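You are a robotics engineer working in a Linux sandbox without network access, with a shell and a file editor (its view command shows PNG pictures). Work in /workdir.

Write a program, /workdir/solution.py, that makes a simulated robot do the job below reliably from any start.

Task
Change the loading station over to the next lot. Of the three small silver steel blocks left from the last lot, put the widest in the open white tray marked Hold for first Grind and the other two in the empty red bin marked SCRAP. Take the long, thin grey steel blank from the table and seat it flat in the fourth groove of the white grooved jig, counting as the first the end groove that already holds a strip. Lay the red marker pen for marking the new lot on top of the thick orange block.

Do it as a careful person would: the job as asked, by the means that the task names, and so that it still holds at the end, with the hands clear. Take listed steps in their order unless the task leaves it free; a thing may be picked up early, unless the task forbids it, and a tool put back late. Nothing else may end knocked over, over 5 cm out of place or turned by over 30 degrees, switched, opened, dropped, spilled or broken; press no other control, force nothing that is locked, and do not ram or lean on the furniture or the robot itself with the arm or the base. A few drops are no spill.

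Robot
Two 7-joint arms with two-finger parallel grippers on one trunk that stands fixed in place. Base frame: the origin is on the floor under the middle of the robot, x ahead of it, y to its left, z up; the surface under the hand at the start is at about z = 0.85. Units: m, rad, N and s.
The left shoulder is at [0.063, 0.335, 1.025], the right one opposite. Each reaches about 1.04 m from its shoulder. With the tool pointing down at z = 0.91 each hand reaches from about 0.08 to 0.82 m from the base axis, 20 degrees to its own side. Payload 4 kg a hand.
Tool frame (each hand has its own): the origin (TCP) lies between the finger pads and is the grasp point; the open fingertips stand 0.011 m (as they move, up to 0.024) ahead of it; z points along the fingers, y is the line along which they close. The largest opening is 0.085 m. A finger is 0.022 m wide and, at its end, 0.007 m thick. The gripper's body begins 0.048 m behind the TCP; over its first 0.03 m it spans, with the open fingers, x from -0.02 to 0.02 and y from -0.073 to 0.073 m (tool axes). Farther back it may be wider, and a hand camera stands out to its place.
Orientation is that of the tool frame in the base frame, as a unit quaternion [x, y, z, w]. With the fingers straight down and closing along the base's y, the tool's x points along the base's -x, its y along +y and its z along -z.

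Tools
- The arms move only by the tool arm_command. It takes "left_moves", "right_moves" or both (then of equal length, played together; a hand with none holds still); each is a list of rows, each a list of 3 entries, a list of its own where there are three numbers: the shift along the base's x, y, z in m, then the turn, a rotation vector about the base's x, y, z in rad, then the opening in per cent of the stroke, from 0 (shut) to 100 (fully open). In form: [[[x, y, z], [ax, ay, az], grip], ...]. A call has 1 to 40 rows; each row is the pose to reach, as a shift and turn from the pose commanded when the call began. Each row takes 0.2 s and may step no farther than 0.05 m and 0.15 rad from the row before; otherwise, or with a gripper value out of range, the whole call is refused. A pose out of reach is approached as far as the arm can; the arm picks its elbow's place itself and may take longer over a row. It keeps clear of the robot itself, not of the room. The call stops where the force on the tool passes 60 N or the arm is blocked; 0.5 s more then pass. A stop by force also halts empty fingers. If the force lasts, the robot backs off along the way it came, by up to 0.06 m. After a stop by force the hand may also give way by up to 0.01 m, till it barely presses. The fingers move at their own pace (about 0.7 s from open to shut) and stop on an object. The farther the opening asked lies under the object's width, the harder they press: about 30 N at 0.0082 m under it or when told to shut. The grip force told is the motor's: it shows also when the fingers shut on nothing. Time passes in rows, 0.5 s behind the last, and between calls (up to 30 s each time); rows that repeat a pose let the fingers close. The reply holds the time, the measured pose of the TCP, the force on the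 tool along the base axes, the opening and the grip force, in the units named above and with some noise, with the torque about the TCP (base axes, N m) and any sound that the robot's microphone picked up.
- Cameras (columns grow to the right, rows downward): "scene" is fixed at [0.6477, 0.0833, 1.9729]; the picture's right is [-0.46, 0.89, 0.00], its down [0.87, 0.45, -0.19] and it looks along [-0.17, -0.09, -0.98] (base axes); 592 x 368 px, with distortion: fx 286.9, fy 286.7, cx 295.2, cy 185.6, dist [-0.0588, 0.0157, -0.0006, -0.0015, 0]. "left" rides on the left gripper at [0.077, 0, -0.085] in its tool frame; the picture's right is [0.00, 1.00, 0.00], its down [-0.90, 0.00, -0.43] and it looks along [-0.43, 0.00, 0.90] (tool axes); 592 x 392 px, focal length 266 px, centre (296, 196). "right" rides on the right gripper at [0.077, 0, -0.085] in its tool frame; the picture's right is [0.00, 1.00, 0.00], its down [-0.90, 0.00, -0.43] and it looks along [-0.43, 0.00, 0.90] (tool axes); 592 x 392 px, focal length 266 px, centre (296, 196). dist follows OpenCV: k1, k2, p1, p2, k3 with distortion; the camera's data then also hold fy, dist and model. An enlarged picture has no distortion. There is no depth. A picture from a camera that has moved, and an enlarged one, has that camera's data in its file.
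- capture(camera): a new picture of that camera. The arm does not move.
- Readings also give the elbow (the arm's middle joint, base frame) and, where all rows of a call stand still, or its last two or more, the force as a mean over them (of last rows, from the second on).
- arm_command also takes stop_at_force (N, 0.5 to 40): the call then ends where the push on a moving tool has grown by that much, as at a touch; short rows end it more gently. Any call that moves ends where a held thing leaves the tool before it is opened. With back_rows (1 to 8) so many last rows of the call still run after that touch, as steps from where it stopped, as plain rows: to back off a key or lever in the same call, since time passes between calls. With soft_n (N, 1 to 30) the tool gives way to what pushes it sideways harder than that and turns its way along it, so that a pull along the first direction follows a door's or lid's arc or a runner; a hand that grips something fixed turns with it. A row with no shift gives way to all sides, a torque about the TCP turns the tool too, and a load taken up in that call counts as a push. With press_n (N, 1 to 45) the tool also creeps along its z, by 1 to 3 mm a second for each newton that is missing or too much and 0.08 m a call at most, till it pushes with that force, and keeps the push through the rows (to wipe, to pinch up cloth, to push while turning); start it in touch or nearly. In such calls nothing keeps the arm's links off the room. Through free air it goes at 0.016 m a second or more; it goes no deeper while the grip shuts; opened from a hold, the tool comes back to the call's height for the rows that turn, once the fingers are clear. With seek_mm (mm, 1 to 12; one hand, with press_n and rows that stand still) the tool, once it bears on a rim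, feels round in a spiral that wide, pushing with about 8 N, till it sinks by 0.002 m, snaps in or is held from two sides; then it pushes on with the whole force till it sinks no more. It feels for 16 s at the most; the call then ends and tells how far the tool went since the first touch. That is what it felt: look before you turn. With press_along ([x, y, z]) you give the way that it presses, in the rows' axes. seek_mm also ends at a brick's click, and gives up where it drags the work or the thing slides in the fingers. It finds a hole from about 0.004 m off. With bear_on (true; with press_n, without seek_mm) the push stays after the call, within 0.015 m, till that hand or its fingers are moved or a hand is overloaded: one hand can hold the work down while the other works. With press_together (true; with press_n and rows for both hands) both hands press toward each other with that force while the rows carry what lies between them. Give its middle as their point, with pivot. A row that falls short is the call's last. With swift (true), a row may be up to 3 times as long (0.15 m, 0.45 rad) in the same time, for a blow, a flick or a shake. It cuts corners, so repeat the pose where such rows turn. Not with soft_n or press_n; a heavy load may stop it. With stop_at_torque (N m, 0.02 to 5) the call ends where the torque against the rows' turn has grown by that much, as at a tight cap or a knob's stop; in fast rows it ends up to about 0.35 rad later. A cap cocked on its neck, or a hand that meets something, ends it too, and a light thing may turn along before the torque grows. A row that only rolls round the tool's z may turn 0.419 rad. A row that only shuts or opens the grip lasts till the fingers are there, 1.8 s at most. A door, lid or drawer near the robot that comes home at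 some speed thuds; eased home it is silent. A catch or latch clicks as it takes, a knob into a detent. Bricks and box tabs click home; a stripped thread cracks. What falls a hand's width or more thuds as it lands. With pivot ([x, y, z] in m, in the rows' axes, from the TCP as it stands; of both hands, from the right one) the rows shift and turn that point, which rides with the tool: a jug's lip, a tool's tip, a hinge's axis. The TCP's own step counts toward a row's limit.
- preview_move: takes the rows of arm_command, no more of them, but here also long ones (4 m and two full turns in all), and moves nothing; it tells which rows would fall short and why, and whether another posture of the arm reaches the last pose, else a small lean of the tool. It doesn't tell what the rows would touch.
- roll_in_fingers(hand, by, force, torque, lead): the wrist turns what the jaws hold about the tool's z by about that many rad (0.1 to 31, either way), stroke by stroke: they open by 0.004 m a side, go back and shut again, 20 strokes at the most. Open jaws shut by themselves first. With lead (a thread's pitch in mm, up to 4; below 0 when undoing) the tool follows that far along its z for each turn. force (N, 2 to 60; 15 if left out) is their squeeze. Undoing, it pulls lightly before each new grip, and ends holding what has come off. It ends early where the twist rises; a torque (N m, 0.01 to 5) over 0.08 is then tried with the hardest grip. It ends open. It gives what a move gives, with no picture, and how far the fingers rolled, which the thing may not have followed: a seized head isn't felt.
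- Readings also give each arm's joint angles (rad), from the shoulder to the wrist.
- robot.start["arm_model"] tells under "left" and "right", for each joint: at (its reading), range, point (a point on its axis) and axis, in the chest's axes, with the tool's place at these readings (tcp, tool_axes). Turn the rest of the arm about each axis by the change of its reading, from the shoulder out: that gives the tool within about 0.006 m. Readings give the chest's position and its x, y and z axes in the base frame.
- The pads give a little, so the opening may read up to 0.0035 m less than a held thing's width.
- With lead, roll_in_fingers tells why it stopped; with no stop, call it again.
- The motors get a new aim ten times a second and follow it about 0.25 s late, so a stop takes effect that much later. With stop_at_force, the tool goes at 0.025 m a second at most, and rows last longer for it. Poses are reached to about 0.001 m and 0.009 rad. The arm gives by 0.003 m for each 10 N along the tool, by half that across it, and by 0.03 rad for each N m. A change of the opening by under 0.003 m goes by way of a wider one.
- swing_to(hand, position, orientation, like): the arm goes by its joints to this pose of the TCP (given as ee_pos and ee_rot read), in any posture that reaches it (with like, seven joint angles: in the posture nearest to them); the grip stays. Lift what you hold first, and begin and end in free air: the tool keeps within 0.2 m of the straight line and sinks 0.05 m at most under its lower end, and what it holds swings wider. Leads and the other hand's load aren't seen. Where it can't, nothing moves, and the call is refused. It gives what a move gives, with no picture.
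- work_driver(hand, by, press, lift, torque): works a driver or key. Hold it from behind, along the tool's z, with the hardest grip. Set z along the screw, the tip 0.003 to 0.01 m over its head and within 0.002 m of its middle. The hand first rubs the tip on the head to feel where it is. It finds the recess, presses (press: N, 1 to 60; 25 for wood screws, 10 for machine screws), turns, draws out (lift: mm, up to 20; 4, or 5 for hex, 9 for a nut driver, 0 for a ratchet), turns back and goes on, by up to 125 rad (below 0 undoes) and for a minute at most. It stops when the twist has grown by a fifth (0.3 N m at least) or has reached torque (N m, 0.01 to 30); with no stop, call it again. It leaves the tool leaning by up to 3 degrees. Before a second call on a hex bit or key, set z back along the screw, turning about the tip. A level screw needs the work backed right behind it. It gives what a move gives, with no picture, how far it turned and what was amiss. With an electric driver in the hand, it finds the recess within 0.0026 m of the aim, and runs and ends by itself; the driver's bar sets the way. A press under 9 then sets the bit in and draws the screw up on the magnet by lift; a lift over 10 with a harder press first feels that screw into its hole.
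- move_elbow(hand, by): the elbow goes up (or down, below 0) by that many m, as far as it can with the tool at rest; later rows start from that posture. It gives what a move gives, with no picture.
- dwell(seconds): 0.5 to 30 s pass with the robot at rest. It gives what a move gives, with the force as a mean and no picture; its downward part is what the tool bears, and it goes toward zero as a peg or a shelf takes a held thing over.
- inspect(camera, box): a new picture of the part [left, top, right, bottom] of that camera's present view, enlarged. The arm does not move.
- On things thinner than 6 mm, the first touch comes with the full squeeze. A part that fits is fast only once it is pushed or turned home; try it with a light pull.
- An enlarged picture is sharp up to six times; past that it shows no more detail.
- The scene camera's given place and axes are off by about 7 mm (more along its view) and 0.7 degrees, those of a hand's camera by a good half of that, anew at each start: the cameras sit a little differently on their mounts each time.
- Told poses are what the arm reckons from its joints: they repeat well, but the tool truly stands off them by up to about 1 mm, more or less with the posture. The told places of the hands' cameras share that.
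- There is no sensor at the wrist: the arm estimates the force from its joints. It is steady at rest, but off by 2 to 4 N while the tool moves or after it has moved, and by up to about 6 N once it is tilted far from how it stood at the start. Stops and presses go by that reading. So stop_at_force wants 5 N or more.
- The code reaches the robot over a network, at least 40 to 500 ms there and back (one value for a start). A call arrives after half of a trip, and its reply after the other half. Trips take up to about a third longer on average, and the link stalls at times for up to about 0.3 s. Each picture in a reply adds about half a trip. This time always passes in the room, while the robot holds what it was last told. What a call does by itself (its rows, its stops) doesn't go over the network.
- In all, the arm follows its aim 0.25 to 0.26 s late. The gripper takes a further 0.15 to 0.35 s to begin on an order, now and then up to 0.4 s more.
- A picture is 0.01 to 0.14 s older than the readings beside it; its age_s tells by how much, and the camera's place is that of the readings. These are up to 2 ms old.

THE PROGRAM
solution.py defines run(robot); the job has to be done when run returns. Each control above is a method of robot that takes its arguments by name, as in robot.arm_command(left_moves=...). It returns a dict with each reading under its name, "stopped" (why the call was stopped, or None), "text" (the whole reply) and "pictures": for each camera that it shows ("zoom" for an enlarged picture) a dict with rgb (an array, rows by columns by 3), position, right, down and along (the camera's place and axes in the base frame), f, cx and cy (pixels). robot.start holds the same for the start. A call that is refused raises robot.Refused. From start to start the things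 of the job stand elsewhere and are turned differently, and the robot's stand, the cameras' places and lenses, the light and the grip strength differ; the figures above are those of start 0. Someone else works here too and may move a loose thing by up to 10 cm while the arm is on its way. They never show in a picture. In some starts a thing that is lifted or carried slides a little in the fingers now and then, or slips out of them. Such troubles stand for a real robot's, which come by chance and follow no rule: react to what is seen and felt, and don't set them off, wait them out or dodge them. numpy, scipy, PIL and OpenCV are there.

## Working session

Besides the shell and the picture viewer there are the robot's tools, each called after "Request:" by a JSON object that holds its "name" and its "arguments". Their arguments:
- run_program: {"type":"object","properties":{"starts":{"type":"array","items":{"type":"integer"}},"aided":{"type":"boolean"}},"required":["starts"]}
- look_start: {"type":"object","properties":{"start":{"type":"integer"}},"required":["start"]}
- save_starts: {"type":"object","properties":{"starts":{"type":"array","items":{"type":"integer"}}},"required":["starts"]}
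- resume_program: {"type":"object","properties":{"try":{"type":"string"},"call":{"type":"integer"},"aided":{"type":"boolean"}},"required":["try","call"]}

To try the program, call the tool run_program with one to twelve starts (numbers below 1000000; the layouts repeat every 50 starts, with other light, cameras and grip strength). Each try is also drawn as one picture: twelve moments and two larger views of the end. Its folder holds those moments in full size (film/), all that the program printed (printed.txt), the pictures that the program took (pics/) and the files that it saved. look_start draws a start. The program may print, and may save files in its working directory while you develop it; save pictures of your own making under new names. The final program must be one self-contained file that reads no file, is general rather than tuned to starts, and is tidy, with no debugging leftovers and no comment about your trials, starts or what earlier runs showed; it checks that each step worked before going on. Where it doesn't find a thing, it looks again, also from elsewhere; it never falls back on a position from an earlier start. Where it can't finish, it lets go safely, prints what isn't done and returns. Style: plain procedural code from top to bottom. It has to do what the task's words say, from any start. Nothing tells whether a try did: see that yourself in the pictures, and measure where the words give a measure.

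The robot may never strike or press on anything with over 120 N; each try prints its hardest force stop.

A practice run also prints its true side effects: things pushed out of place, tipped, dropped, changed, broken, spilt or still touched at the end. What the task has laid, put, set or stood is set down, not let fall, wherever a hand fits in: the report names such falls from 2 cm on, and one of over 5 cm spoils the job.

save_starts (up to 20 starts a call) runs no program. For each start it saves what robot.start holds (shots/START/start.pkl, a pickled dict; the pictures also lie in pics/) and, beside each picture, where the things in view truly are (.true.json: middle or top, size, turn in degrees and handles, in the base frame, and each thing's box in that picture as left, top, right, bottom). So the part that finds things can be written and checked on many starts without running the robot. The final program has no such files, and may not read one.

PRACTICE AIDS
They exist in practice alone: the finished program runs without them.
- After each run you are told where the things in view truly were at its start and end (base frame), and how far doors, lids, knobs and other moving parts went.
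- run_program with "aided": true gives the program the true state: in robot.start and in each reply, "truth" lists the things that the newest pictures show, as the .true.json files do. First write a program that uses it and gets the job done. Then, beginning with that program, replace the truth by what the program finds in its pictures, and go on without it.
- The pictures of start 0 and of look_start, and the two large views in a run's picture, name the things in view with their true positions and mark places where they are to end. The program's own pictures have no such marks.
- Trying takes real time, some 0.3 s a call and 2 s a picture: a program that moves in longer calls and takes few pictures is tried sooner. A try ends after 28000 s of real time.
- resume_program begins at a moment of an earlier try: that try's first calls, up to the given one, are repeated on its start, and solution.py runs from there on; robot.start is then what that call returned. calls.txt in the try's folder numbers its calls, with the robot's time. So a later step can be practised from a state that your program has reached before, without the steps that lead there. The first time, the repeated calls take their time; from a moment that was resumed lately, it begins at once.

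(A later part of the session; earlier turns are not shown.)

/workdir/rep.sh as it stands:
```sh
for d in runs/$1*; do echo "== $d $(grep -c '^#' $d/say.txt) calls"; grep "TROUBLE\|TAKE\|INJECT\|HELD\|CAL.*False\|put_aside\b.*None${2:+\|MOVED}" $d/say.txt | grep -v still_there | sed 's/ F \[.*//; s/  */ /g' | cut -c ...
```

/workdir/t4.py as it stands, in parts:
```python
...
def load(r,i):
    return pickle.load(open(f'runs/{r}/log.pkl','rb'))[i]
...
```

Request:
{"name": "run_program", "arguments": {"starts": [1000,1001,1002,1003,1004,1005,1006,1007,1008,1009,1010,1011], "aided": true}}

```text
start 1000: the program ran to its end; ended at 348 s after 152 calls; force stops 0; side effects: none; picture: runs/049_start1000/film.png
truly, at the start (base frame, m): gauge block middle [0.344, -0.169, 0.854], turned 114.0 degrees; scrap bin middle [0.71, -0.211, 0.907], turned 0.0 degrees; gauge block middle [0.337, -0.288, 0.854], turned 126.0 degrees; gauge block middle [0.579, 0.214, 0.854], turned -21.0 degrees; parts tray middle [0.774, 0.287, 0.876], turned -179.0 degrees; steel blank middle [0.333, -0.003, 0.851], turned -76.0 degrees; fourth jig groove top [0.536, -0.136, 0.9], turned -90.0 degrees; marker pen middle [0.51, 0.174, 0.859], turned -73.0 degrees; stop block middle [0.559, 0.041, 0.875], turned -90.0 degrees; ground strip middle [0.536, -0.03, 0.902], turned 0.0 degrees; loading jig middle [0.536, -0.156, 0.878], turned -90.0 degrees
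truly, at the end (base frame, m): gauge block middle [0.709, -0.251, 0.858], turned 0.0 degrees; scrap bin middle [0.711, -0.211, 0.907], turned 0.0 degrees; gauge block middle [0.703, -0.212, 0.858], turned 180.0 degrees; gauge block middle [0.753, 0.286, 0.858], turned -89.0 degrees; parts tray middle [0.774, 0.287, 0.876], turned -179.0 degrees; steel blank middle [0.536, -0.136, 0.902], turned -1.0 degrees; fourth jig groove top [0.536, -0.136, 0.9], turned -90.0 degrees; marker pen middle [0.565, 0.048, 0.909], turned 1.0 degrees; stop block middle [0.559, 0.041, 0.875], turned -90.0 degrees; acrylic frame middle [0.468, -0.612, 0.854], turned -92.0 degrees; microfibre cloth middle [0.491, 0.619, 0.853], its own corners [[0.317, 0.78, 0.853], [0.332, 0.456, 0.854], [0.655, 0.465, 0.853], [0.64, 0.788, 0.855]], 100% lying open; plastic guide middle [0.47, -0.545, 0.86], turned -92.0 degrees; plastic spacer middle [0.466, -0.492, 0.86], turned -91.0 degrees; plastic spacer middle [0.456, -0.484, 0.862], turned -95.0 degrees; plastic spacer middle [0.457, -0.484, 0.86], turned -91.0 degrees; plastic spacer middle [0.465, -0.477, 0.86], turned -91.0 degrees
truly, parts that move: line two start button slides from 0 (shut) to 4 (open) mm: -0 at the start, -0 to -0 on the way, -0 at the end; line two direction switch turns from -45 (shut) to 45 (open) degrees: 0 at the start, 0 to 0 on the way, 0 at the end

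start 1001: the program ran to its end; ended at 352 s after 138 calls; force stops 0; side effects: none; picture: runs/049_start1001/film.png
truly, at the start (base frame, m): gauge block middle [0.36, -0.125, 0.854], turned 114.0 degrees; scrap bin middle [0.71, -0.261, 0.907], turned 0.0 degrees; gauge block middle [0.358, -0.223, 0.854], turned 162.0 degrees; gauge block middle [0.631, 0.137, 0.854], turned -138.0 degrees; parts tray middle [0.824, 0.232, 0.876], turned -90.0 degrees; steel blank middle [0.316, -0.072, 0.851], turned -91.0 degrees; fourth jig groove top [0.536, -0.186, 0.9], turned -90.0 degrees; marker pen middle [0.536, 0.163, 0.859], turned -32.0 degrees; stop block middle [0.559, -0.009, 0.875], turned -90.0 degrees; loading jig middle [0.536, -0.205, 0.878], turned -90.0 degrees; ground strip middle [0.536, -0.079, 0.902], turned 0.0 degrees; plastic guide middle [0.47, -0.493, 0.86], turned -91.0 degrees; plastic spacer middle [0.458, -0.511, 0.86], turned -91.0 degrees; plastic spacer middle [0.46, -0.519, 0.86], turned -91.0 degrees; plastic spacer middle [0.468, -0.519, 0.862], turned -94.0 degrees; plastic spacer middle [0.465, -0.527, 0.86], turned -91.0 degrees
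truly, at the end (base frame, m): scrap bin middle [0.71, -0.261, 0.907], turned 0.0 degrees; gauge block middle [0.711, -0.302, 0.858], turned -1.0 degrees; gauge block middle [0.828, 0.233, 0.858], turned 0.0 degrees; parts tray middle [0.824, 0.232, 0.876], turned -90.0 degrees; steel blank middle [0.536, -0.186, 0.902], turned 0.0 degrees; fourth jig groove top [0.536, -0.186, 0.9], turned -90.0 degrees; marker pen middle [0.561, -0.002, 0.909], turned 0.0 degrees; stop block middle [0.559, -0.009, 0.875], turned -90.0 degrees; acrylic frame middle [0.468, -0.662, 0.854], turned -92.0 degrees; plastic guide middle [0.47, -0.595, 0.86], turned -92.0 degrees; plastic spacer middle [0.456, -0.534, 0.862], turned -94.0 degrees; plastic spacer middle [0.466, -0.542, 0.86], turned -91.0 degrees; plastic spacer middle [0.457, -0.534, 0.86], turned -91.0 degrees; microfibre cloth middle [0.491, 0.569, 0.853], its own corners [[0.317, 0.73, 0.853], [0.332, 0.406, 0.854], [0.655, 0.415, 0.853], [0.64, 0.738, 0.855]], 100% lying open; plastic spacer middle [0.465, -0.527, 0.86], turned -91.0 degrees; plastic spacer middle [0.46, -0.519, 0.86], turned -91.0 degrees
truly, parts that move: line two start button slides from 0 (shut) to 4 (open) mm: -0 at the start, -0 to -0 on the way, -0 at the end; line two direction switch turns from -45 (shut) to 45 (open) degrees: 0 at the start, 0 to 0 on the way, 0 at the end

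start 1002: the program ran to its end; ended at 308 s after 145 calls; force stops 0; side effects: none; picture: runs/049_start1002/film.png
truly, at the start (base frame, m): gauge block middle [0.359, -0.234, 0.854], turned -107.0 degrees; scrap bin middle [0.71, -0.261, 0.907], turned 0.0 degrees; gauge block middle [0.338, -0.331, 0.854], turned 77.0 degrees; gauge block middle [0.589, 0.216, 0.854], turned 150.0 degrees; parts tray middle [0.824, 0.232, 0.876], turned -90.0 degrees; steel blank middle [0.338, 0.003, 0.851], turned -78.0 degrees; fourth jig groove top [0.536, -0.186, 0.9], turned -90.0 degrees; marker pen middle [0.457, 0.156, 0.859], turned -47.0 degrees; stop block middle [0.574, 0.015, 0.875], turned -92.0 degrees; loading jig middle [0.536, -0.205, 0.878], turned -90.0 degrees; ground strip middle [0.536, -0.079, 0.902], turned 0.0 degrees; plastic guide middle [0.47, -0.493, 0.86], turned -91.0 degrees; plastic spacer middle [0.458, -0.511, 0.86], turned -91.0 degrees; plastic spacer middle [0.468, -0.519, 0.862], turned -94.0 degrees; plastic spacer middle [0.46, -0.519, 0.86], turned -91.0 degrees; plastic spacer middle [0.465, -0.527, 0.86], turned -91.0 degrees
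truly, at the end (base frame, m): scrap bin middle [0.71, -0.261, 0.907], turned 0.0 degrees; gauge block middle [0.71, -0.262, 0.858], turned 0.0 degrees; gauge block middle [0.822, 0.233, 0.858], turned -179.0 degrees; parts tray middle [0.824, 0.232, 0.876], turned -90.0 degrees; steel blank middle [0.537, -0.186, 0.902], turned 0.0 degrees; fourth jig groove top [0.536, -0.186, 0.9], turned -90.0 degrees; marker pen middle [0.58, 0.022, 0.909], turned -1.0 degrees; stop block middle [0.574, 0.015, 0.875], turned -92.0 degrees; acrylic frame middle [0.468, -0.662, 0.854], turned -92.0 degrees; plastic guide middle [0.47, -0.595, 0.86], turned -92.0 degrees; plastic spacer middle [0.456, -0.534, 0.862], turned -94.0 degrees; plastic spacer middle [0.466, -0.542, 0.86], turned -91.0 degrees; plastic spacer middle [0.457, -0.534, 0.86], turned -91.0 degrees; microfibre cloth middle [0.491, 0.569, 0.853], its own corners [[0.317, 0.73, 0.853], [0.332, 0.406, 0.854], [0.655, 0.415, 0.853], [0.64, 0.738, 0.855]], 100% lying open; plastic spacer middle [0.465, -0.527, 0.86], turned -91.0 degrees; plastic spacer middle [0.46, -0.519, 0.86], turned -91.0 degrees
truly, parts that move: line two start button slides from 0 (shut) to 4 (open) mm: -0 at the start, -0 to -0 on the way, -0 at the end; line two direction switch turns from -45 (shut) to 45 (open) degrees: 0 at the start, 0 to 0 on the way, 0 at the end

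start 1003: the program ran to its end; ended at 310 s after 138 calls; force stops 0; side effects: none; picture: runs/049_start1003/film.png
truly, at the start (base frame, m): gauge block middle [0.255, -0.103, 0.854], turned -29.0 degrees; scrap bin middle [0.596, -0.134, 0.907], turned -18.0 degrees; gauge block middle [0.307, -0.279, 0.854], turned 8.0 degrees; gauge block middle [0.437, 0.211, 0.854], turned -152.0 degrees; parts tray middle [0.674, 0.332, 0.876], turned -90.0 degrees; steel blank middle [0.243, 0.082, 0.851], turned 92.0 degrees; fourth jig groove top [0.386, -0.086, 0.9], turned -90.0 degrees; marker pen middle [0.346, 0.219, 0.859], turned 69.0 degrees; stop block middle [0.409, 0.091, 0.875], turned -90.0 degrees; loading jig middle [0.386, -0.106, 0.878], turned -90.0 degrees; ground strip middle [0.386, 0.02, 0.902], turned 0.0 degrees; plastic guide middle [0.32, -0.393, 0.86], turned -91.0 degrees; line two start button middle [0.723, -0.132, 0.982], slid to -0.0 (shut 0.0, open 0.004); plastic spacer middle [0.307, -0.411, 0.86], turned -91.0 degrees; plastic spacer middle [0.318, -0.419, 0.862], turned -95.0 degrees; plastic spacer middle [0.31, -0.419, 0.86], turned -91.0 degrees
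truly, at the end (base frame, m): scrap bin middle [0.596, -0.134, 0.907], turned -18.0 degrees; gauge block middle [0.583, -0.173, 0.858], turned -108.0 degrees; gauge block middle [0.673, 0.333, 0.858], turned -89.0 degrees; parts tray middle [0.674, 0.332, 0.876], turned -90.0 degrees; steel blank middle [0.387, -0.086, 0.902], turned 180.0 degrees; fourth jig groove top [0.386, -0.086, 0.9], turned -90.0 degrees; marker pen middle [0.407, 0.098, 0.909], turned 0.0 degrees; stop block middle [0.409, 0.091, 0.875], turned -90.0 degrees; microfibre cloth middle [0.341, 0.669, 0.853], its own corners [[0.167, 0.83, 0.853], [0.182, 0.506, 0.854], [0.505, 0.515, 0.853], [0.49, 0.838, 0.855]], 100% lying open; acrylic frame middle [0.318, -0.562, 0.854], turned -92.0 degrees; plastic guide middle [0.32, -0.495, 0.86], turned -92.0 degrees; parts tray middle [0.547, -0.746, 0.876], turned -92.0 degrees; plastic spacer middle [0.316, -0.442, 0.86], turned -91.0 degrees; plastic spacer middle [0.306, -0.434, 0.862], turned -95.0 degrees; plastic spacer middle [0.307, -0.434, 0.86], turned -91.0 degrees; plastic spacer middle [0.315, -0.427, 0.86], turned -91.0 degrees
truly, parts that move: line two start button slides from 0 (shut) to 4 (open) mm: -0 at the start, -0 to -0 on the way, -0 at the end; line two direction switch turns from -45 (shut) to 45 (open) degrees: 0 at the start, 0 to 0 on the way, 0 at the end

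start 1004: the program ran to its end; ended at 339 s after 147 calls; force stops 0; side effects: none; picture: runs/049_start1004/film.png
truly, at the start (base frame, m): gauge block middle [0.347, -0.095, 0.854], turned 35.0 degrees; scrap bin middle [0.66, -0.211, 0.907], turned 0.0 degrees; gauge block middle [0.339, -0.254, 0.854], turned -80.0 degrees; gauge block middle [0.573, 0.224, 0.854], turned 94.0 degrees; parts tray middle [0.774, 0.282, 0.876], turned -90.0 degrees; steel blank middle [0.273, 0.054, 0.851], turned -94.0 degrees; fourth jig groove top [0.486, -0.136, 0.9], turned -90.0 degrees; marker pen middle [0.367, 0.249, 0.859], turned -80.0 degrees; stop block middle [0.549, 0.073, 0.875], turned -99.0 degrees; loading jig middle [0.486, -0.156, 0.878], turned -90.0 degrees; ground strip middle [0.486, -0.03, 0.902], turned 0.0 degrees; plastic guide middle [0.42, -0.443, 0.86], turned -91.0 degrees; plastic spacer middle [0.407, -0.461, 0.86], turned -91.0 degrees; plastic spacer middle [0.418, -0.469, 0.862], turned -95.0 degrees; plastic spacer middle [0.41, -0.469, 0.86], turned -91.0 degrees; plastic spacer middle [0.415, -0.477, 0.86], turned -91.0 degrees
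truly, at the end (base frame, m): gauge block middle [0.673, -0.232, 0.858], turned 0.0 degrees; scrap bin middle [0.66, -0.211, 0.907], turned 0.0 degrees; gauge block middle [0.654, -0.191, 0.858], turned 0.0 degrees; gauge block middle [0.754, 0.282, 0.858], turned 179.0 degrees; parts tray middle [0.774, 0.282, 0.876], turned -90.0 degrees; steel blank middle [0.487, -0.136, 0.902], turned 0.0 degrees; fourth jig groove top [0.486, -0.136, 0.9], turned -90.0 degrees; marker pen middle [0.55, 0.08, 0.909], turned -10.0 degrees; stop block middle [0.549, 0.073, 0.875], turned -99.0 degrees; acrylic frame middle [0.418, -0.612, 0.854], turned -92.0 degrees; microfibre cloth middle [0.441, 0.619, 0.853], its own corners [[0.267, 0.78, 0.853], [0.282, 0.456, 0.854], [0.605, 0.465, 0.853], [0.59, 0.788, 0.855]], 100% lying open; plastic guide middle [0.42, -0.545, 0.86], turned -92.0 degrees; plastic spacer middle [0.416, -0.492, 0.86], turned -91.0 degrees; plastic spacer middle [0.406, -0.484, 0.862], turned -95.0 degrees; plastic spacer middle [0.407, -0.484, 0.86], turned -91.0 degrees; plastic spacer middle [0.415, -0.477, 0.86], turned -91.0 degrees
truly, parts that move: line two start button slides from 0 (shut) to 4 (open) mm: -0 at the start, -0 to -0 on the way, -0 at the end; line two direction switch turns from -45 (shut) to 45 (open) degrees: 0 at the start, 0 to 0 on the way, 0 at the end

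start 1005: the program ran to its end; ended at 318 s after 136 calls; force stops 0; side effects: none; picture: runs/049_start1005/film.png
truly, at the start (base frame, m): gauge block middle [0.281, -0.099, 0.854], turned -143.0 degrees; scrap bin middle [0.675, -0.194, 0.907], turned 175.0 degrees; gauge block middle [0.276, -0.268, 0.854], turned 17.0 degrees; gauge block middle [0.537, 0.214, 0.854], turned 145.0 degrees; parts tray middle [0.733, 0.266, 0.876], turned -113.0 degrees; steel blank middle [0.379, 0.271, 0.851], turned 60.0 degrees; fourth jig groove top [0.486, -0.136, 0.9], turned -90.0 degrees; marker pen middle [0.34, 0.16, 0.859], turned 0.0 degrees; stop block middle [0.509, 0.041, 0.875], turned -90.0 degrees; ground strip middle [0.486, -0.03, 0.902], turned 0.0 degrees; loading jig middle [0.486, -0.156, 0.878], turned -90.0 degrees; plastic guide middle [0.42, -0.443, 0.86], turned -91.0 degrees
truly, at the end (base frame, m): gauge block middle [0.664, -0.192, 0.858], turned -4.0 degrees; scrap bin middle [0.675, -0.194, 0.907], turned 175.0 degrees; gauge block middle [0.666, -0.152, 0.858], turned 176.0 degrees; gauge block middle [0.707, 0.256, 0.858], turned 157.0 degrees; parts tray middle [0.733, 0.266, 0.876], turned -113.0 degrees; steel blank middle [0.488, -0.136, 0.902], turned 179.0 degrees; fourth jig groove top [0.486, -0.136, 0.9], turned -90.0 degrees; marker pen middle [0.508, 0.048, 0.909], turned 0.0 degrees; stop block middle [0.509, 0.041, 0.875], turned -90.0 degrees; acrylic frame middle [0.418, -0.612, 0.854], turned -92.0 degrees; microfibre cloth middle [0.441, 0.619, 0.853], its own corners [[0.267, 0.78, 0.853], [0.282, 0.456, 0.854], [0.605, 0.465, 0.853], [0.59, 0.788, 0.855]], 100% lying open; plastic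 guide middle [0.42, -0.545, 0.86], turned -92.0 degrees; plastic spacer middle [0.416, -0.492, 0.86], turned -91.0 degrees; plastic spacer middle [0.406, -0.484, 0.862], turned -95.0 degrees; plastic spacer middle [0.407, -0.484, 0.86], turned -91.0 degrees; plastic spacer middle [0.415, -0.477, 0.86], turned -91.0 degrees
truly, parts that move: line two start button slides from 0 (shut) to 4 (open) mm: -0 at the start, -0 to -0 on the way, -0 at the end; line two direction switch turns from -45 (shut) to 45 (open) degrees: 0 at the start, 0 to 0 on the way, 0 at the end

start 1006: the program ran to its end; ended at 312 s after 136 calls; force stops 0; side effects: none; picture: runs/049_start1006/film.png
truly, at the start (base frame, m): gauge block middle [0.33, -0.212, 0.854], turned 65.0 degrees; scrap bin middle [0.66, -0.261, 0.907], turned 0.0 degrees; gauge block middle [0.331, -0.285, 0.854], turned 23.0 degrees; gauge block middle [0.58, 0.137, 0.854], turned -150.0 degrees; parts tray middle [0.77, 0.249, 0.876], turned 103.0 degrees; steel blank middle [0.263, 0.001, 0.851], turned -83.0 degrees; fourth jig groove top [0.486, -0.186, 0.9], turned -90.0 degrees; marker pen middle [0.438, 0.163, 0.859], turned -153.0 degrees; stop block middle [0.531, 0.062, 0.875], turned -92.0 degrees; ground strip middle [0.486, -0.08, 0.902], turned 0.0 degrees; loading jig middle [0.486, -0.206, 0.878], turned -90.0 degrees
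truly, at the end (base frame, m): scrap bin middle [0.66, -0.261, 0.907], turned 0.0 degrees; gauge block middle [0.66, -0.262, 0.858], turned 0.0 degrees; gauge block middle [0.775, 0.25, 0.858], turned -78.0 degrees; parts tray middle [0.77, 0.249, 0.876], turned 103.0 degrees; steel blank middle [0.487, -0.186, 0.902], turned 0.0 degrees; fourth jig groove top [0.486, -0.186, 0.9], turned -90.0 degrees; marker pen middle [0.53, 0.072, 0.909], turned 178.0 degrees; stop block middle [0.531, 0.062, 0.875], turned -92.0 degrees; acrylic frame middle [0.418, -0.662, 0.854], turned -92.0 degrees; plastic guide middle [0.42, -0.595, 0.86], turned -92.0 degrees; plastic spacer middle [0.416, -0.542, 0.86], turned -91.0 degrees; plastic spacer middle [0.406, -0.534, 0.862], turned -95.0 degrees; microfibre cloth middle [0.441, 0.569, 0.853], its own corners [[0.267, 0.73, 0.853], [0.282, 0.406, 0.854], [0.605, 0.415, 0.853], [0.59, 0.738, 0.855]], 100% lying open; plastic spacer middle [0.407, -0.534, 0.86], turned -91.0 degrees; plastic spacer middle [0.415, -0.527, 0.86], turned -91.0 degrees; plastic spacer middle [0.418, -0.519, 0.862], turned -95.0 degrees
truly, parts that move: line two start button slides from 0 (shut) to 4 (open) mm: -0 at the start, -0 to -0 on the way, -0 at the end; line two direction switch turns from -45 (shut) to 45 (open) degrees: 0 at the start, 0 to 0 on the way, 0 at the end

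start 1007: the program ran to its end; ended at 473 s after 200 calls; force stops 0; side effects: none; picture: runs/049_start1007/film.png
truly, at the start (base frame, m): gauge block middle [0.32, -0.175, 0.854], turned -173.0 degrees; scrap bin middle [0.66, -0.311, 0.907], turned 0.0 degrees; gauge block middle [0.3, -0.284, 0.854], turned 69.0 degrees; gauge block middle [0.529, 0.071, 0.854], turned 32.0 degrees; parts tray middle [0.774, 0.182, 0.876], turned -90.0 degrees; steel blank middle [0.351, 0.154, 0.851], turned -23.0 degrees; fourth jig groove top [0.486, -0.236, 0.9], turned -90.0 degrees; marker pen middle [0.34, 0.06, 0.859], turned 0.0 degrees; stop block middle [0.509, -0.059, 0.875], turned -90.0 degrees; ground strip middle [0.486, -0.129, 0.902], turned 0.0 degrees; loading jig middle [0.486, -0.255, 0.878], turned -90.0 degrees; plastic guide middle [0.42, -0.543, 0.86], turned -91.0 degrees
truly, at the end (base frame, m): gauge block middle [0.66, -0.352, 0.858], turned -1.0 degrees; scrap bin middle [0.66, -0.311, 0.907], turned 0.0 degrees; gauge block middle [0.659, -0.312, 0.858], turned 0.0 degrees; gauge block middle [0.773, 0.183, 0.858], turned -180.0 degrees; parts tray middle [0.774, 0.182, 0.876], turned -90.0 degrees; steel blank middle [0.486, -0.236, 0.902], turned 180.0 degrees; fourth jig groove top [0.486, -0.236, 0.9], turned -90.0 degrees; marker pen middle [0.51, -0.048, 0.91], turned -1.0 degrees; stop block middle [0.509, -0.059, 0.875], turned -90.0 degrees; plastic guide middle [0.42, -0.645, 0.86], turned -92.0 degrees; plastic spacer middle [0.406, -0.584, 0.862], turned -94.0 degrees; plastic spacer middle [0.416, -0.592, 0.86], turned -91.0 degrees; plastic spacer middle [0.407, -0.584, 0.86], turned -91.0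 degrees; plastic spacer middle [0.415, -0.577, 0.86], turned -91.0 degrees; acrylic frame middle [0.418, -0.712, 0.854], turned -92.0 degrees; plastic spacer middle [0.418, -0.569, 0.862], turned -94.0 degrees
truly, parts that move: line two start button slides from 0 (shut) to 4 (open) mm: -0 at the start, -0 to -0 on the way, -0 at the end; line two direction switch turns from -45 (shut) to 45 (open) degrees: 0 at the start, 0 to 0 on the way, 0 at the end

start 1008: the program ran to its end; ended at 341 s after 134 calls; force stops 0; side effects: none; picture: runs/049_start1008/film.png
truly, at the start (base frame, m): gauge block middle [0.32, -0.106, 0.854], turned -8.0 degrees; scrap bin middle [0.66, -0.261, 0.907], turned 0.0 degrees; gauge block middle [0.262, -0.207, 0.854], turned 76.0 degrees; gauge block middle [0.529, 0.148, 0.854], turned 111.0 degrees; parts tray middle [0.774, 0.232, 0.876], turned -90.0 degrees; steel blank middle [0.357, 0.163, 0.851], turned -96.0 degrees; fourth jig groove top [0.486, -0.186, 0.9], turned -90.0 degrees; marker pen middle [0.423, 0.185, 0.859], turned 78.0 degrees; stop block middle [0.509, -0.009, 0.875], turned -90.0 degrees; ground strip middle [0.486, -0.08, 0.902], turned 0.0 degrees; loading jig middle [0.486, -0.206, 0.878], turned -90.0 degrees
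truly, at the end (base frame, m): gauge block middle [0.658, -0.3, 0.858], turned -179.0 degrees; scrap bin middle [0.66, -0.261, 0.907], turned 0.0 degrees; gauge block middle [0.66, -0.262, 0.858], turned 0.0 degrees; gauge block middle [0.74, 0.231, 0.858], turned -180.0 degrees; parts tray middle [0.774, 0.232, 0.876], turned -90.0 degrees; steel blank middle [0.487, -0.186, 0.902], turned 180.0 degrees; fourth jig groove top [0.486, -0.186, 0.9], turned -90.0 degrees; marker pen middle [0.508, -0.001, 0.909], turned 0.0 degrees; stop block middle [0.509, -0.009, 0.875], turned -90.0 degrees; acrylic frame middle [0.418, -0.662, 0.854], turned -92.0 degrees; plastic guide middle [0.42, -0.595, 0.86], turned -92.0 degrees; microfibre cloth middle [0.441, 0.569, 0.853], its own corners [[0.267, 0.73, 0.853], [0.282, 0.406, 0.854], [0.605, 0.415, 0.853], [0.59, 0.738, 0.855]], 100% lying open; plastic spacer middle [0.416, -0.542, 0.86], turned -91.0 degrees; plastic spacer middle [0.406, -0.534, 0.862], turned -95.0 degrees; plastic spacer middle [0.407, -0.534, 0.86], turned -91.0 degrees; plastic spacer middle [0.415, -0.527, 0.86], turned -91.0 degrees
truly, parts that move: line two start button slides from 0 (shut) to 4 (open) mm: -0 at the start, -0 to -0 on the way, -0 at the end; line two direction switch turns from -45 (shut) to 45 (open) degrees: 0 at the start, 0 to 0 on the way, 0 at the end

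start 1009: the program ran to its end; ended at 303 s after 142 calls; force stops 0; side effects: none; picture: runs/049_start1009/film.png
truly, at the start (base frame, m): gauge block middle [0.342, -0.202, 0.854], turned 9.0 degrees; scrap bin middle [0.683, -0.277, 0.907], turned 4.0 degrees; gauge block middle [0.303, -0.291, 0.854], turned 112.0 degrees; gauge block middle [0.572, 0.214, 0.854], turned -125.0 degrees; parts tray middle [0.774, 0.232, 0.876], turned -90.0 degrees; steel blank middle [0.32, 0.01, 0.851], turned 0.0 degrees; fourth jig groove top [0.486, -0.186, 0.9], turned -90.0 degrees; marker pen middle [0.341, 0.178, 0.859], turned -129.0 degrees; stop block middle [0.534, 0.081, 0.875], turned -55.0 degrees; ground strip middle [0.486, -0.08, 0.902], turned 0.0 degrees; loading jig middle [0.486, -0.206, 0.878], turned -90.0 degrees
truly, at the end (base frame, m): scrap bin middle [0.683, -0.277, 0.907], turned 4.0 degrees; gauge block middle [0.687, -0.3, 0.858], turned -7.0 degrees; gauge block middle [0.781, 0.235, 0.858], turned 0.0 degrees; parts tray middle [0.774, 0.232, 0.876], turned -90.0 degrees; steel blank middle [0.487, -0.186, 0.902], turned 0.0 degrees; fourth jig groove top [0.486, -0.186, 0.9], turned -90.0 degrees; marker pen middle [0.525, 0.086, 0.909], turned -145.0 degrees; stop block middle [0.534, 0.081, 0.875], turned -55.0 degrees; acrylic frame middle [0.418, -0.662, 0.854], turned -92.0 degrees; plastic guide middle [0.42, -0.595, 0.86], turned -92.0 degrees; plastic spacer middle [0.416, -0.542, 0.86], turned -91.0 degrees; plastic spacer middle [0.406, -0.534, 0.862], turned -95.0 degrees; microfibre cloth middle [0.441, 0.569, 0.853], its own corners [[0.267, 0.73, 0.853], [0.282, 0.406, 0.854], [0.605,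 0.415, 0.853], [0.59, 0.738, 0.855]], 100% lying open; plastic spacer middle [0.407, -0.534, 0.86], turned -91.0 degrees; plastic spacer middle [0.415, -0.527, 0.86], turned -91.0 degrees; plastic spacer middle [0.418, -0.519, 0.862], turned -95.0 degrees
truly, parts that move: line two start button slides from 0 (shut) to 4 (open) mm: -0 at the start, -0 to -0 on the way, -0 at the end; line two direction switch turns from -45 (shut) to 45 (open) degrees: 0 at the start, 0 to 0 on the way, 0 at the end; line one start button slides from 0 (shut) to 4 (open) mm: -0 at the start, -0 to -0 on the way, -0 at the end

start 1010: the program ran to its end; ended at 760 s after 212 calls; force stops 0; side effects: none; picture: runs/049_start1010/film.png
truly, at the start (base frame, m): gauge block middle [0.23, -0.153, 0.854], turned 68.0 degrees; scrap bin middle [0.672, -0.232, 0.909], turned 0.0 degrees; gauge block middle [0.273, -0.293, 0.854], turned -87.0 degrees; gauge block middle [0.512, 0.242, 0.854], turned -120.0 degrees; parts tray middle [0.724, 0.282, 0.876], turned -90.0 degrees; steel blank middle [0.387, 0.117, 0.851], turned 176.0 degrees; fourth jig groove top [0.436, -0.136, 0.9], turned -90.0 degrees; marker pen middle [0.416, 0.171, 0.859], turned 8.0 degrees; stop block middle [0.459, 0.041, 0.875], turned -90.0 degrees; loading jig middle [0.436, -0.156, 0.878], turned -90.0 degrees; ground strip middle [0.436, -0.03, 0.902], turned 0.0 degrees; plastic guide middle [0.37, -0.443, 0.86], turned -91.0 degrees; plastic spacer middle [0.357, -0.461, 0.86], turned -91.0 degrees; plastic spacer middle [0.368, -0.469, 0.862], turned -95.0 degrees; plastic spacer middle [0.36, -0.469, 0.86], turned -91.0 degrees; line two start button middle [0.773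, -0.182, 0.982], slid to -0.0 (shut 0.0, open 0.004)
truly, at the end (base frame, m): gauge block middle [0.663, -0.173, 0.86], turned -180.0 degrees; scrap bin middle [0.672, -0.232, 0.909], turned 0.0 degrees; gauge block middle [0.671, -0.253, 0.86], turned -180.0 degrees; gauge block middle [0.702, 0.281, 0.858], turned 0.0 degrees; parts tray middle [0.724, 0.282, 0.876], turned -90.0 degrees; steel blank middle [0.387, 0.117, 0.851], turned 176.0 degrees; fourth jig groove top [0.436, -0.136, 0.9], turned -90.0 degrees; marker pen middle [0.459, 0.047, 0.909], turned 0.0 degrees; stop block middle [0.459, 0.041, 0.875], turned -90.0 degrees; microfibre cloth middle [0.391, 0.619, 0.853], its own corners [[0.217, 0.78, 0.853], [0.232, 0.456, 0.854], [0.555, 0.465, 0.853], [0.54, 0.788, 0.855]], 100% lying open; acrylic frame middle [0.368, -0.612, 0.854], turned -92.0 degrees; plastic guide middle [0.37, -0.545, 0.86], turned -92.0 degrees; plastic spacer middle [0.366, -0.492, 0.86], turned -91.0 degrees; plastic spacer middle [0.356, -0.484, 0.862], turned -95.0 degrees; plastic spacer middle [0.357, -0.484, 0.86], turned -91.0 degrees; plastic spacer middle [0.365, -0.477, 0.86], turned -91.0 degrees
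truly, parts that move: line two start button slides from 0 (shut) to 4 (open) mm: -0 at the start, -0 to -0 on the way, -0 at the end; line two direction switch turns from -45 (shut) to 45 (open) degrees: 0 at the start, 0 to 0 on the way, 0 at the end
Not done: seat the blank in the fourth groove (found no blank).

start 1011: the program ran to its end; ended at 391 s after 169 calls; force stops 0; side effects: none; picture: runs/049_start1011/film.png
truly, at the start (base frame, m): gauge block middle [0.283, -0.182, 0.854], turned -158.0 degrees; scrap bin middle [0.66, -0.311, 0.907], turned 0.0 degrees; gauge block middle [0.307, -0.379, 0.854], turned 27.0 degrees; gauge block middle [0.56, 0.133, 0.854], turned -100.0 degrees; parts tray middle [0.733, 0.167, 0.876], turned 117.0 degrees; steel blank middle [0.311, -0.006, 0.851], turned -24.0 degrees; fourth jig groove top [0.486, -0.236, 0.9], turned -90.0 degrees; marker pen middle [0.394, 0.073, 0.859], turned 175.0 degrees; stop block middle [0.509, -0.059, 0.875], turned -90.0 degrees; ground strip middle [0.486, -0.129, 0.902], turned 0.0 degrees; loading jig middle [0.486, -0.255, 0.878], turned -90.0 degrees
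truly, at the end (base frame, m): gauge block middle [0.66, -0.309, 0.858], turned -180.0 degrees; scrap bin middle [0.66, -0.311, 0.907], turned 0.0 degrees; gauge block middle [0.66, -0.35, 0.858], turned 0.0 degrees; gauge block middle [0.677, 0.182, 0.858], turned -155.0 degrees; parts tray middle [0.672, 0.18, 0.876], turned 117.0 degrees; steel blank middle [0.486, -0.236, 0.902], turned 0.0 degrees; fourth jig groove top [0.486, -0.236, 0.9], turned -90.0 degrees; marker pen middle [0.511, -0.048, 0.909], turned -179.0 degrees; stop block middle [0.509, -0.059, 0.875], turned -90.0 degrees; plastic guide middle [0.42, -0.645, 0.86], turned -92.0 degrees; plastic spacer middle [0.406, -0.584, 0.862], turned -94.0 degrees; plastic spacer middle [0.416, -0.592, 0.86], turned -91.0 degrees; plastic spacer middle [0.407, -0.584, 0.86], turned -91.0 degrees; plastic spacer middle [0.415, -0.577, 0.86], turned -91.0 degrees; acrylic frame middle [0.418, -0.712, 0.854], turned -92.0 degrees; plastic spacer middle [0.418, -0.569, 0.862], turned -94.0 degrees
truly, parts that move: line two start button slides from 0 (shut) to 4 (open) mm: -0 at the start, -0 to -0 on the way, -0 at the end; line two direction switch turns from -45 (shut) to 45 (open) degrees: 0 at the start, 0 to 0 on the way, 0 at the end; line one start button slides from 0 (shut) to 4 (open) mm: -0 at the start, -0 to -0 on the way, -0 at the end
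```

```bash
cd /workdir; cat > chk.py <<'EOF'
import pickle,glob,sys,numpy as np
for d in sorted(glob.glob('runs/%s*'%sys.argv[1])):
    T=pickle.load(open(d+'/log.pkl','rb'))[-1]['true']
    def rel(a,b):
        p=T[a];c,s=np.cos(p[2]),np.sin(p[2]); return ((T[b][:2]-p[:2])@[[c,-s],[s,c]]*1000).round().astype(int).tolist()+[int(round(T[b][3]*1000))]
    print(d[5:],'bin',rel('bin','block 5'),rel('bin','block 10'),'tray',rel('tray','block 20'),'jig',rel('jig','blank'),'top',rel('orange block','marker'),open(d+'/printed.txt').read().strip())
EOF
python chk.py 049; ./rep.sh 049 1 | grep -v "TAKE.*table\|HELD"; grep -A1 "PIC.*blank" runs/049_start1010/say.txt | grep -v "^--" | cut -c1-200 | head -24
```

```text
049_start1000 bin [-40, 2, 854] [-1, 8, 854] tray [21, 1, 854] jig [0, 0, 901] top [6, 7, 900] 
049_start1001 bin [-2, -2, 854] [-41, -1, 854] tray [-1, 4, 854] jig [0, 0, 901] top [2, 7, 900] 
049_start1002 bin [-41, 1, 854] [-1, 0, 854] tray [-1, -2, 854] jig [1, 0, 901] top [6, 7, 900] 
049_start1003 bin [-2, 3, 854] [-41, 0, 854] tray [-1, -1, 854] jig [1, 0, 901] top [-2, 7, 900] 
049_start1004 bin [-21, -13, 854] [20, 6, 854] tray [0, -20, 854] jig [1, 0, 901] top [0, 7, 898] 
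049_start1005 bin [-1, -11, 854] [-41, -13, 854] tray [19, -20, 854] jig [2, 0, 901] top [-1, 7, 900] 
049_start1006 bin [-40, 1, 854] [-1, 0, 854] tray [0, -5, 854] jig [1, 0, 901] top [-1, 10, 900] 
049_start1007 bin [-41, 0, 854] [-1, 1, 854] tray [-1, -1, 854] jig [0, 0, 901] top [1, 11, 897] 
049_start1008 bin [-39, 2, 854] [-1, 0, 854] tray [1, -34, 854] jig [1, 0, 901] top [-1, 8, 900] 
049_start1009 bin [18, -1, 854] [-23, -2, 854] tray [-3, 7, 854] jig [1, 0, 901] top [-5, 9, 900] 
049_start1010 bin [59, 9, 855] [-21, 1, 855] tray [1, -22, 854] jig [-49, 253, 850] top [0, 6, 900] Not done: seat the blank in the fourth groove (found no blank).
049_start1011 bin [2, 0, 854] [-39, 0, 854] tray [0, -5, 854] jig [0, 0, 901] top [2, 11, 900] 
== runs/049_start1000 151 calls
 TROUBLE RuntimeError('a finger came down on something')
 MOVED marker [ 0.51 0.174 -1.274] [ 0.502 0.124 -1.309]
== runs/049_start1001 137 calls
== runs/049_start1002 144 calls
 TROUBLE RuntimeError('a finger came down on something')
 MOVED marker [ 0.457 0.156 -0.82 ] [ 0.504 0.135 -0.75 ]
== runs/049_start1003 137 calls
== runs/049_start1004 146 calls
 TROUBLE RuntimeError('a finger came down on something')
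 MOVED marker [ 0.367 0.249 -1.396] [ 0.346 0.192 -1.414]
== runs/049_start1005 135 calls
== runs/049_start1006 135 calls
== runs/049_start1007 199 calls
 TROUBLE RuntimeError('it slipped out of the fingers')
 TAKE blank jig [ 0.451 -0.174 3.095] true [ 0.449 -0.175 -0.035 0.906 0.908 0. ]
 RESULT put_aside None
 TROUBLE RuntimeError('the hand cannot get at its place')
 MOVED marker [0.34 0.06 0. ] [0.388 0.137 0.052]
 TROUBLE RuntimeError('it is not between the fingers')
== runs/049_start1008 133 calls
== runs/049_start1009 141 calls
== runs/049_start1010 211 calls
 TROUBLE RuntimeError('a finger came down on something')
 TROUBLE RuntimeError('a finger came down on something')
 TROUBLE RuntimeError('a finger came down on something')
 STEP ['blank', 'leaning blank'] TROUBLE found no blank
== runs/049_start1011 168 calls
 TROUBLE RuntimeError('a finger came down on something')
 MOVED tray [0.733 0.167 2.042] [0.672 0.18 2.042]
 TROUBLE RuntimeError('it slipped out of the fingers')
#92 PIC 29 left find:['blank', 'leaning blank']
   seen ['marker'] on table 1.1s: 0.78 marker [0.421, 0.174, 0.092] err 5.6,1.8mm -2.7deg | 0.42 marker [0.386, 0.104, 5.215] err -39.0,-62.6mm -69.2deg | 0.37 marker [0.495, 0.112, 5.129] err 70.2,-6
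#95 PIC 30 right look_closely:['blank', 'leaning blank']
   seen ['blank', 'leaning blank'] on table 2.1s: 0.75 blank [0.387, 0.118, 3.069] err -0.3,-0.8mm -0.2deg | 0.21 blank [0.405, 0.154, 0.387] err -15.7,-37.7mm 26.2deg | 0.18 blank [0.41, 0.116, 3.066
#105 PIC 32 left find:['blank', 'leaning blank']
   seen ['marker'] on table 1.0s: 0.89 marker [0.414, 0.171, 0.125] err -1.5,0.5mm -0.8deg | 0.44 marker [0.387, 0.104, 5.358] err -37.8,-62.5mm -61.0deg | 0.43 marker [0.504, 0.181, 3.221] err 88.9,-
#108 PIC 33 right look_closely:['blank', 'leaning blank']
   seen ['blank', 'leaning blank'] on table 2.0s: 0.76 blank [0.388, 0.117, 3.066] err -0.6,-0.4mm -0.3deg | 0.18 blank [0.369, 0.119, 3.069] err 18.1,-0.5mm -0.2deg | 0.15 blank [0.403, 0.15, 0.422] 
#118 PIC 35 left find:['blank', 'leaning blank']
   seen ['marker'] on table 0.9s: 0.86 marker [0.417, 0.172, 0.129] err 1.6,0.7mm -0.6deg | 0.46 marker [0.504, 0.18, 3.207] err 88.9,-3.2mm -4.2deg | 0.42 marker [0.447, 0.106, 4.755] err 21.8,-68.3m
#121 PIC 36 right look_closely:['blank', 'leaning blank']
   seen ['blank', 'leaning blank'] on table 1.9s: 0.73 blank [0.387, 0.118, 3.066] err -0.4,-0.6mm -0.3deg | 0.16 blank [0.352, 0.147, 0.369] err 37.5,-27.5mm 25.2deg | 0.14 blank [0.38, 0.158, 0.378]
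#131 PIC 38 left find:['blank', 'leaning blank']
   seen ['marker'] on table 0.8s: 0.86 marker [0.418, 0.172, 0.127] err 1.7,0.6mm -0.7deg | 0.45 marker [0.504, 0.181, 3.228] err 88.8,-2.7mm -3.1deg | 0.44 marker [0.447, 0.106, 4.76] err 22.1,-68.4m
#133 PIC 39 left find:['blank', 'leaning blank']
   seen ['marker'] on table 1.0s: 0.90 marker [0.42, 0.172, 0.133] err 4.4,0.9mm -0.4deg | 0.48 marker [0.403, 0.121, 5.639] err -20.2,-47.6mm -44.9deg | 0.42 marker [0.45, 0.12, 4.2] err 27.0,-54.9mm
#135 PIC 40 left find:['blank', 'leaning blank']
   seen ['marker'] on table 1.1s: 0.69 marker [0.418, 0.171, 0.131] err 2.2,-0.2mm -0.5deg | 0.48 marker [0.361, 0.095, 4.891] err -65.4,-67.3mm -87.8deg | 0.46 marker [0.393, 0.107, 5.36] err -32.0,-
#137 PIC 41 left find:['blank', 'leaning blank']
   seen ['marker'] on table 0.7s: 0.49 marker [0.417, 0.186, 6.138] err 2.8,15.1mm -16.3deg | 0.43 marker [0.501, 0.181, 3.249] err 85.6,-1.5mm -1.8deg | 0.41 marker [0.443, 0.102, 4.722] err 17.6,-71
#140 PIC 42 right find:['blank', 'leaning blank']
   seen ['marker'] on table 1.2s: 0.52 marker [0.417, 0.181, -0.002] err 1.9,9.4mm -8.1deg | 0.47 marker [0.502, 0.182, 3.202] err 86.7,-1.4mm -4.5deg | 0.44 marker [0.512, 0.119, 5.294] err 88.0,-64.
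#142 PIC 43 right look_closely:['blank', 'leaning blank']
   seen ['blank', 'leaning blank'] on table 4.6s: 0.32 blank [0.386, 0.117, 3.066] err 1.0,0.6mm -0.3deg | 0.23 blank [0.35, 0.083, 1.571] err 34.3,36.5mm -86.0deg | 0.23 blank [0.439, 0.114, 3.075] e
```

```bash
cd /workdir; sed -n '/^#95 /,/^#104 /p' runs/049_start1010/say.txt | grep -v seen | cut -c1-250; grep -B2 "TROUBLE Run" runs/049_start1010/say.txt | grep lower | cut -c1-200; echo; for s in 1000 1002 1004 1011; do grep -B3 "TROUBLE.*finger came" runs/049_start$s/say.txt | grep "lower\|TAKE" | cut -c1-170; done; grep -A3 "^#95" runs/049_start1010/calls.txt | head -0; grep "stopped" runs/049_start1010/calls.txt | head -3
```

```text
#95 PIC 30 right look_closely:['blank', 'leaning blank']
   TAKE blank table [0.387 0.118 3.069] true [0.387 0.117 3.072 0.85  0.852 0.   ]
#96 257.6 r move/travel/pick_up 6r g24 [0.3839, 0.1186, 0.9044] F [0.4, 1.7, 0.0] gap 0.02 0.2 j [1.0, 0.6, -0.1, 1.5, 0.5, 0.9, -1.4] 
#97 259.5 r take/take/do_step 2r g24 [0.3837, 0.118, 0.9036] F [-0.4, 2.5, 0.0] gap 0.02 0.0 j [1.0, 0.6, -0.1, 1.5, 0.5, 0.9, -1.5] 
#98 260.6 r move/pick_up/take 1r g24 [0.3835, 0.1177, 0.9037] F [-0.3, -0.2, -0.2] gap 0.02 0.0 j [1.0, 0.6, -0.2, 1.5, 0.4, 1.0, -1.4] 
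#99 264.3 r <genexpr>/lower/pick_up 17r g24 [0.3829, 0.1183, 0.8825] F [0.5, 0.5, 0.3] gap 0.02 0.4 j [1.0, 0.7, -0.1, 1.5, 0.5, 0.9, -1.5] ['stopped in row 14 (right hand): the force on the tool changed by as mu']
   TROUBLE RuntimeError('a finger came down on something')
#100 265.4 r move/back_off/back_off 2r g24 [0.3827, 0.1186, 0.9027] F [1.2, 1.7, 0.4] gap 0.02 0.1 j [1.0, 0.6, -0.1, 1.5, 0.5, 0.9, -1.5] 
#101 268.5 r move/travel/go_over 10r g100 [0.4069, -0.1365, 1.0399] F [0.0, 1.2, -0.7] gap 0.0851 0.1 j [0.3, 0.2, -0.2, 1.6, 0.1, 1.3, -0.6] 
#102 PIC 31 right look_closely:['jig']
#103 273.8 r move/travel/park 15r g100 [0.3796, -0.6503, 1.0838] F [0.6, 0.5, 0.5] gap 0.0851 0.1 j [-0.7, 0.3, 0.2, 1.3, -0.1, 1.5, 0.8] 
#104 278.3 l move/travel/go_over 15r g100 [0.3868, 0.1195, 1.0538] F [-0.1, -0.9, -1.6] gap 0.0851 0.1 j [0.5, 0.2, -0.1, 1.6, 0.0, 1.3, 2.5] 
#99 264.3 r <genexpr>/lower/pick_up 17r g24 [0.3829, 0.1183, 0.8825] F [0.5, 0.5, 0.3] gap 0.02 0.4 j [1.0, 0.7, -0.1, 1.5, 0.5, 0.9, -1.5] ['stopped in row 14 (right hand): the force on the tool chan
#112 304.4 r <genexpr>/lower/pick_up 17r g24 [0.3839, 0.118, 0.8825] F [-0.3, 1.1, -0.2] gap 0.02 0.4 j [1.1, 0.6, 0.0, 1.5, 0.4, 0.9, -1.4] ['stopped in row 15 (right hand): the force on the tool cha
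#125 342.9 r <genexpr>/lower/pick_up 17r g24 [0.3834, 0.1188, 0.8816] F [-0.2, 0.4, -0.2] gap 0.0195 0.0 j [1.2, 0.7, 0.2, 1.5, 0.2, 0.9, -1.3] ['stopped in row 15 (right hand): the force on the tool 

#125 298.4 l <genexpr>/lower/pick_up 15r g40 [0.5118, 0.1747, 0.89] F [1.7, -0.3, 2.1] gap 0.034 0.2 j [0.5, 0.6, 0.3, 1.6, -0.2, 1.0, 1.1] ['stopped in row 11 (left hand
#119 263.5 l <genexpr>/lower/pick_up 15r g40 [0.4578, 0.1572, 0.89] F [1.2, -0.5, 0.3] gap 0.0344 0.2 j [0.6, 0.5, 0.3, 1.8, -0.2, 0.9, 0.6] ['stopped in row 11 (left han
#121 293.2 l <genexpr>/lower/pick_up 14r g40 [0.3684, 0.2495, 0.8858] F [0.1, -0.5, 0.7] gap 0.0346 0.1 j [-0.0, 0.3, -0.4, 2.1, 0.1, 0.7, 1.0] ['stopped in row 12 (left 
#35 86.2 l <genexpr>/lower/pick_up 14r g42 [0.5606, 0.1322, 0.8835] F [0.8, -0.8, 2.3] gap 0.0359 0.1 j [0.5, 0.7, 0.2, 1.4, -0.1, 1.1, 1.5] ['stopped in row 13 (left han
```

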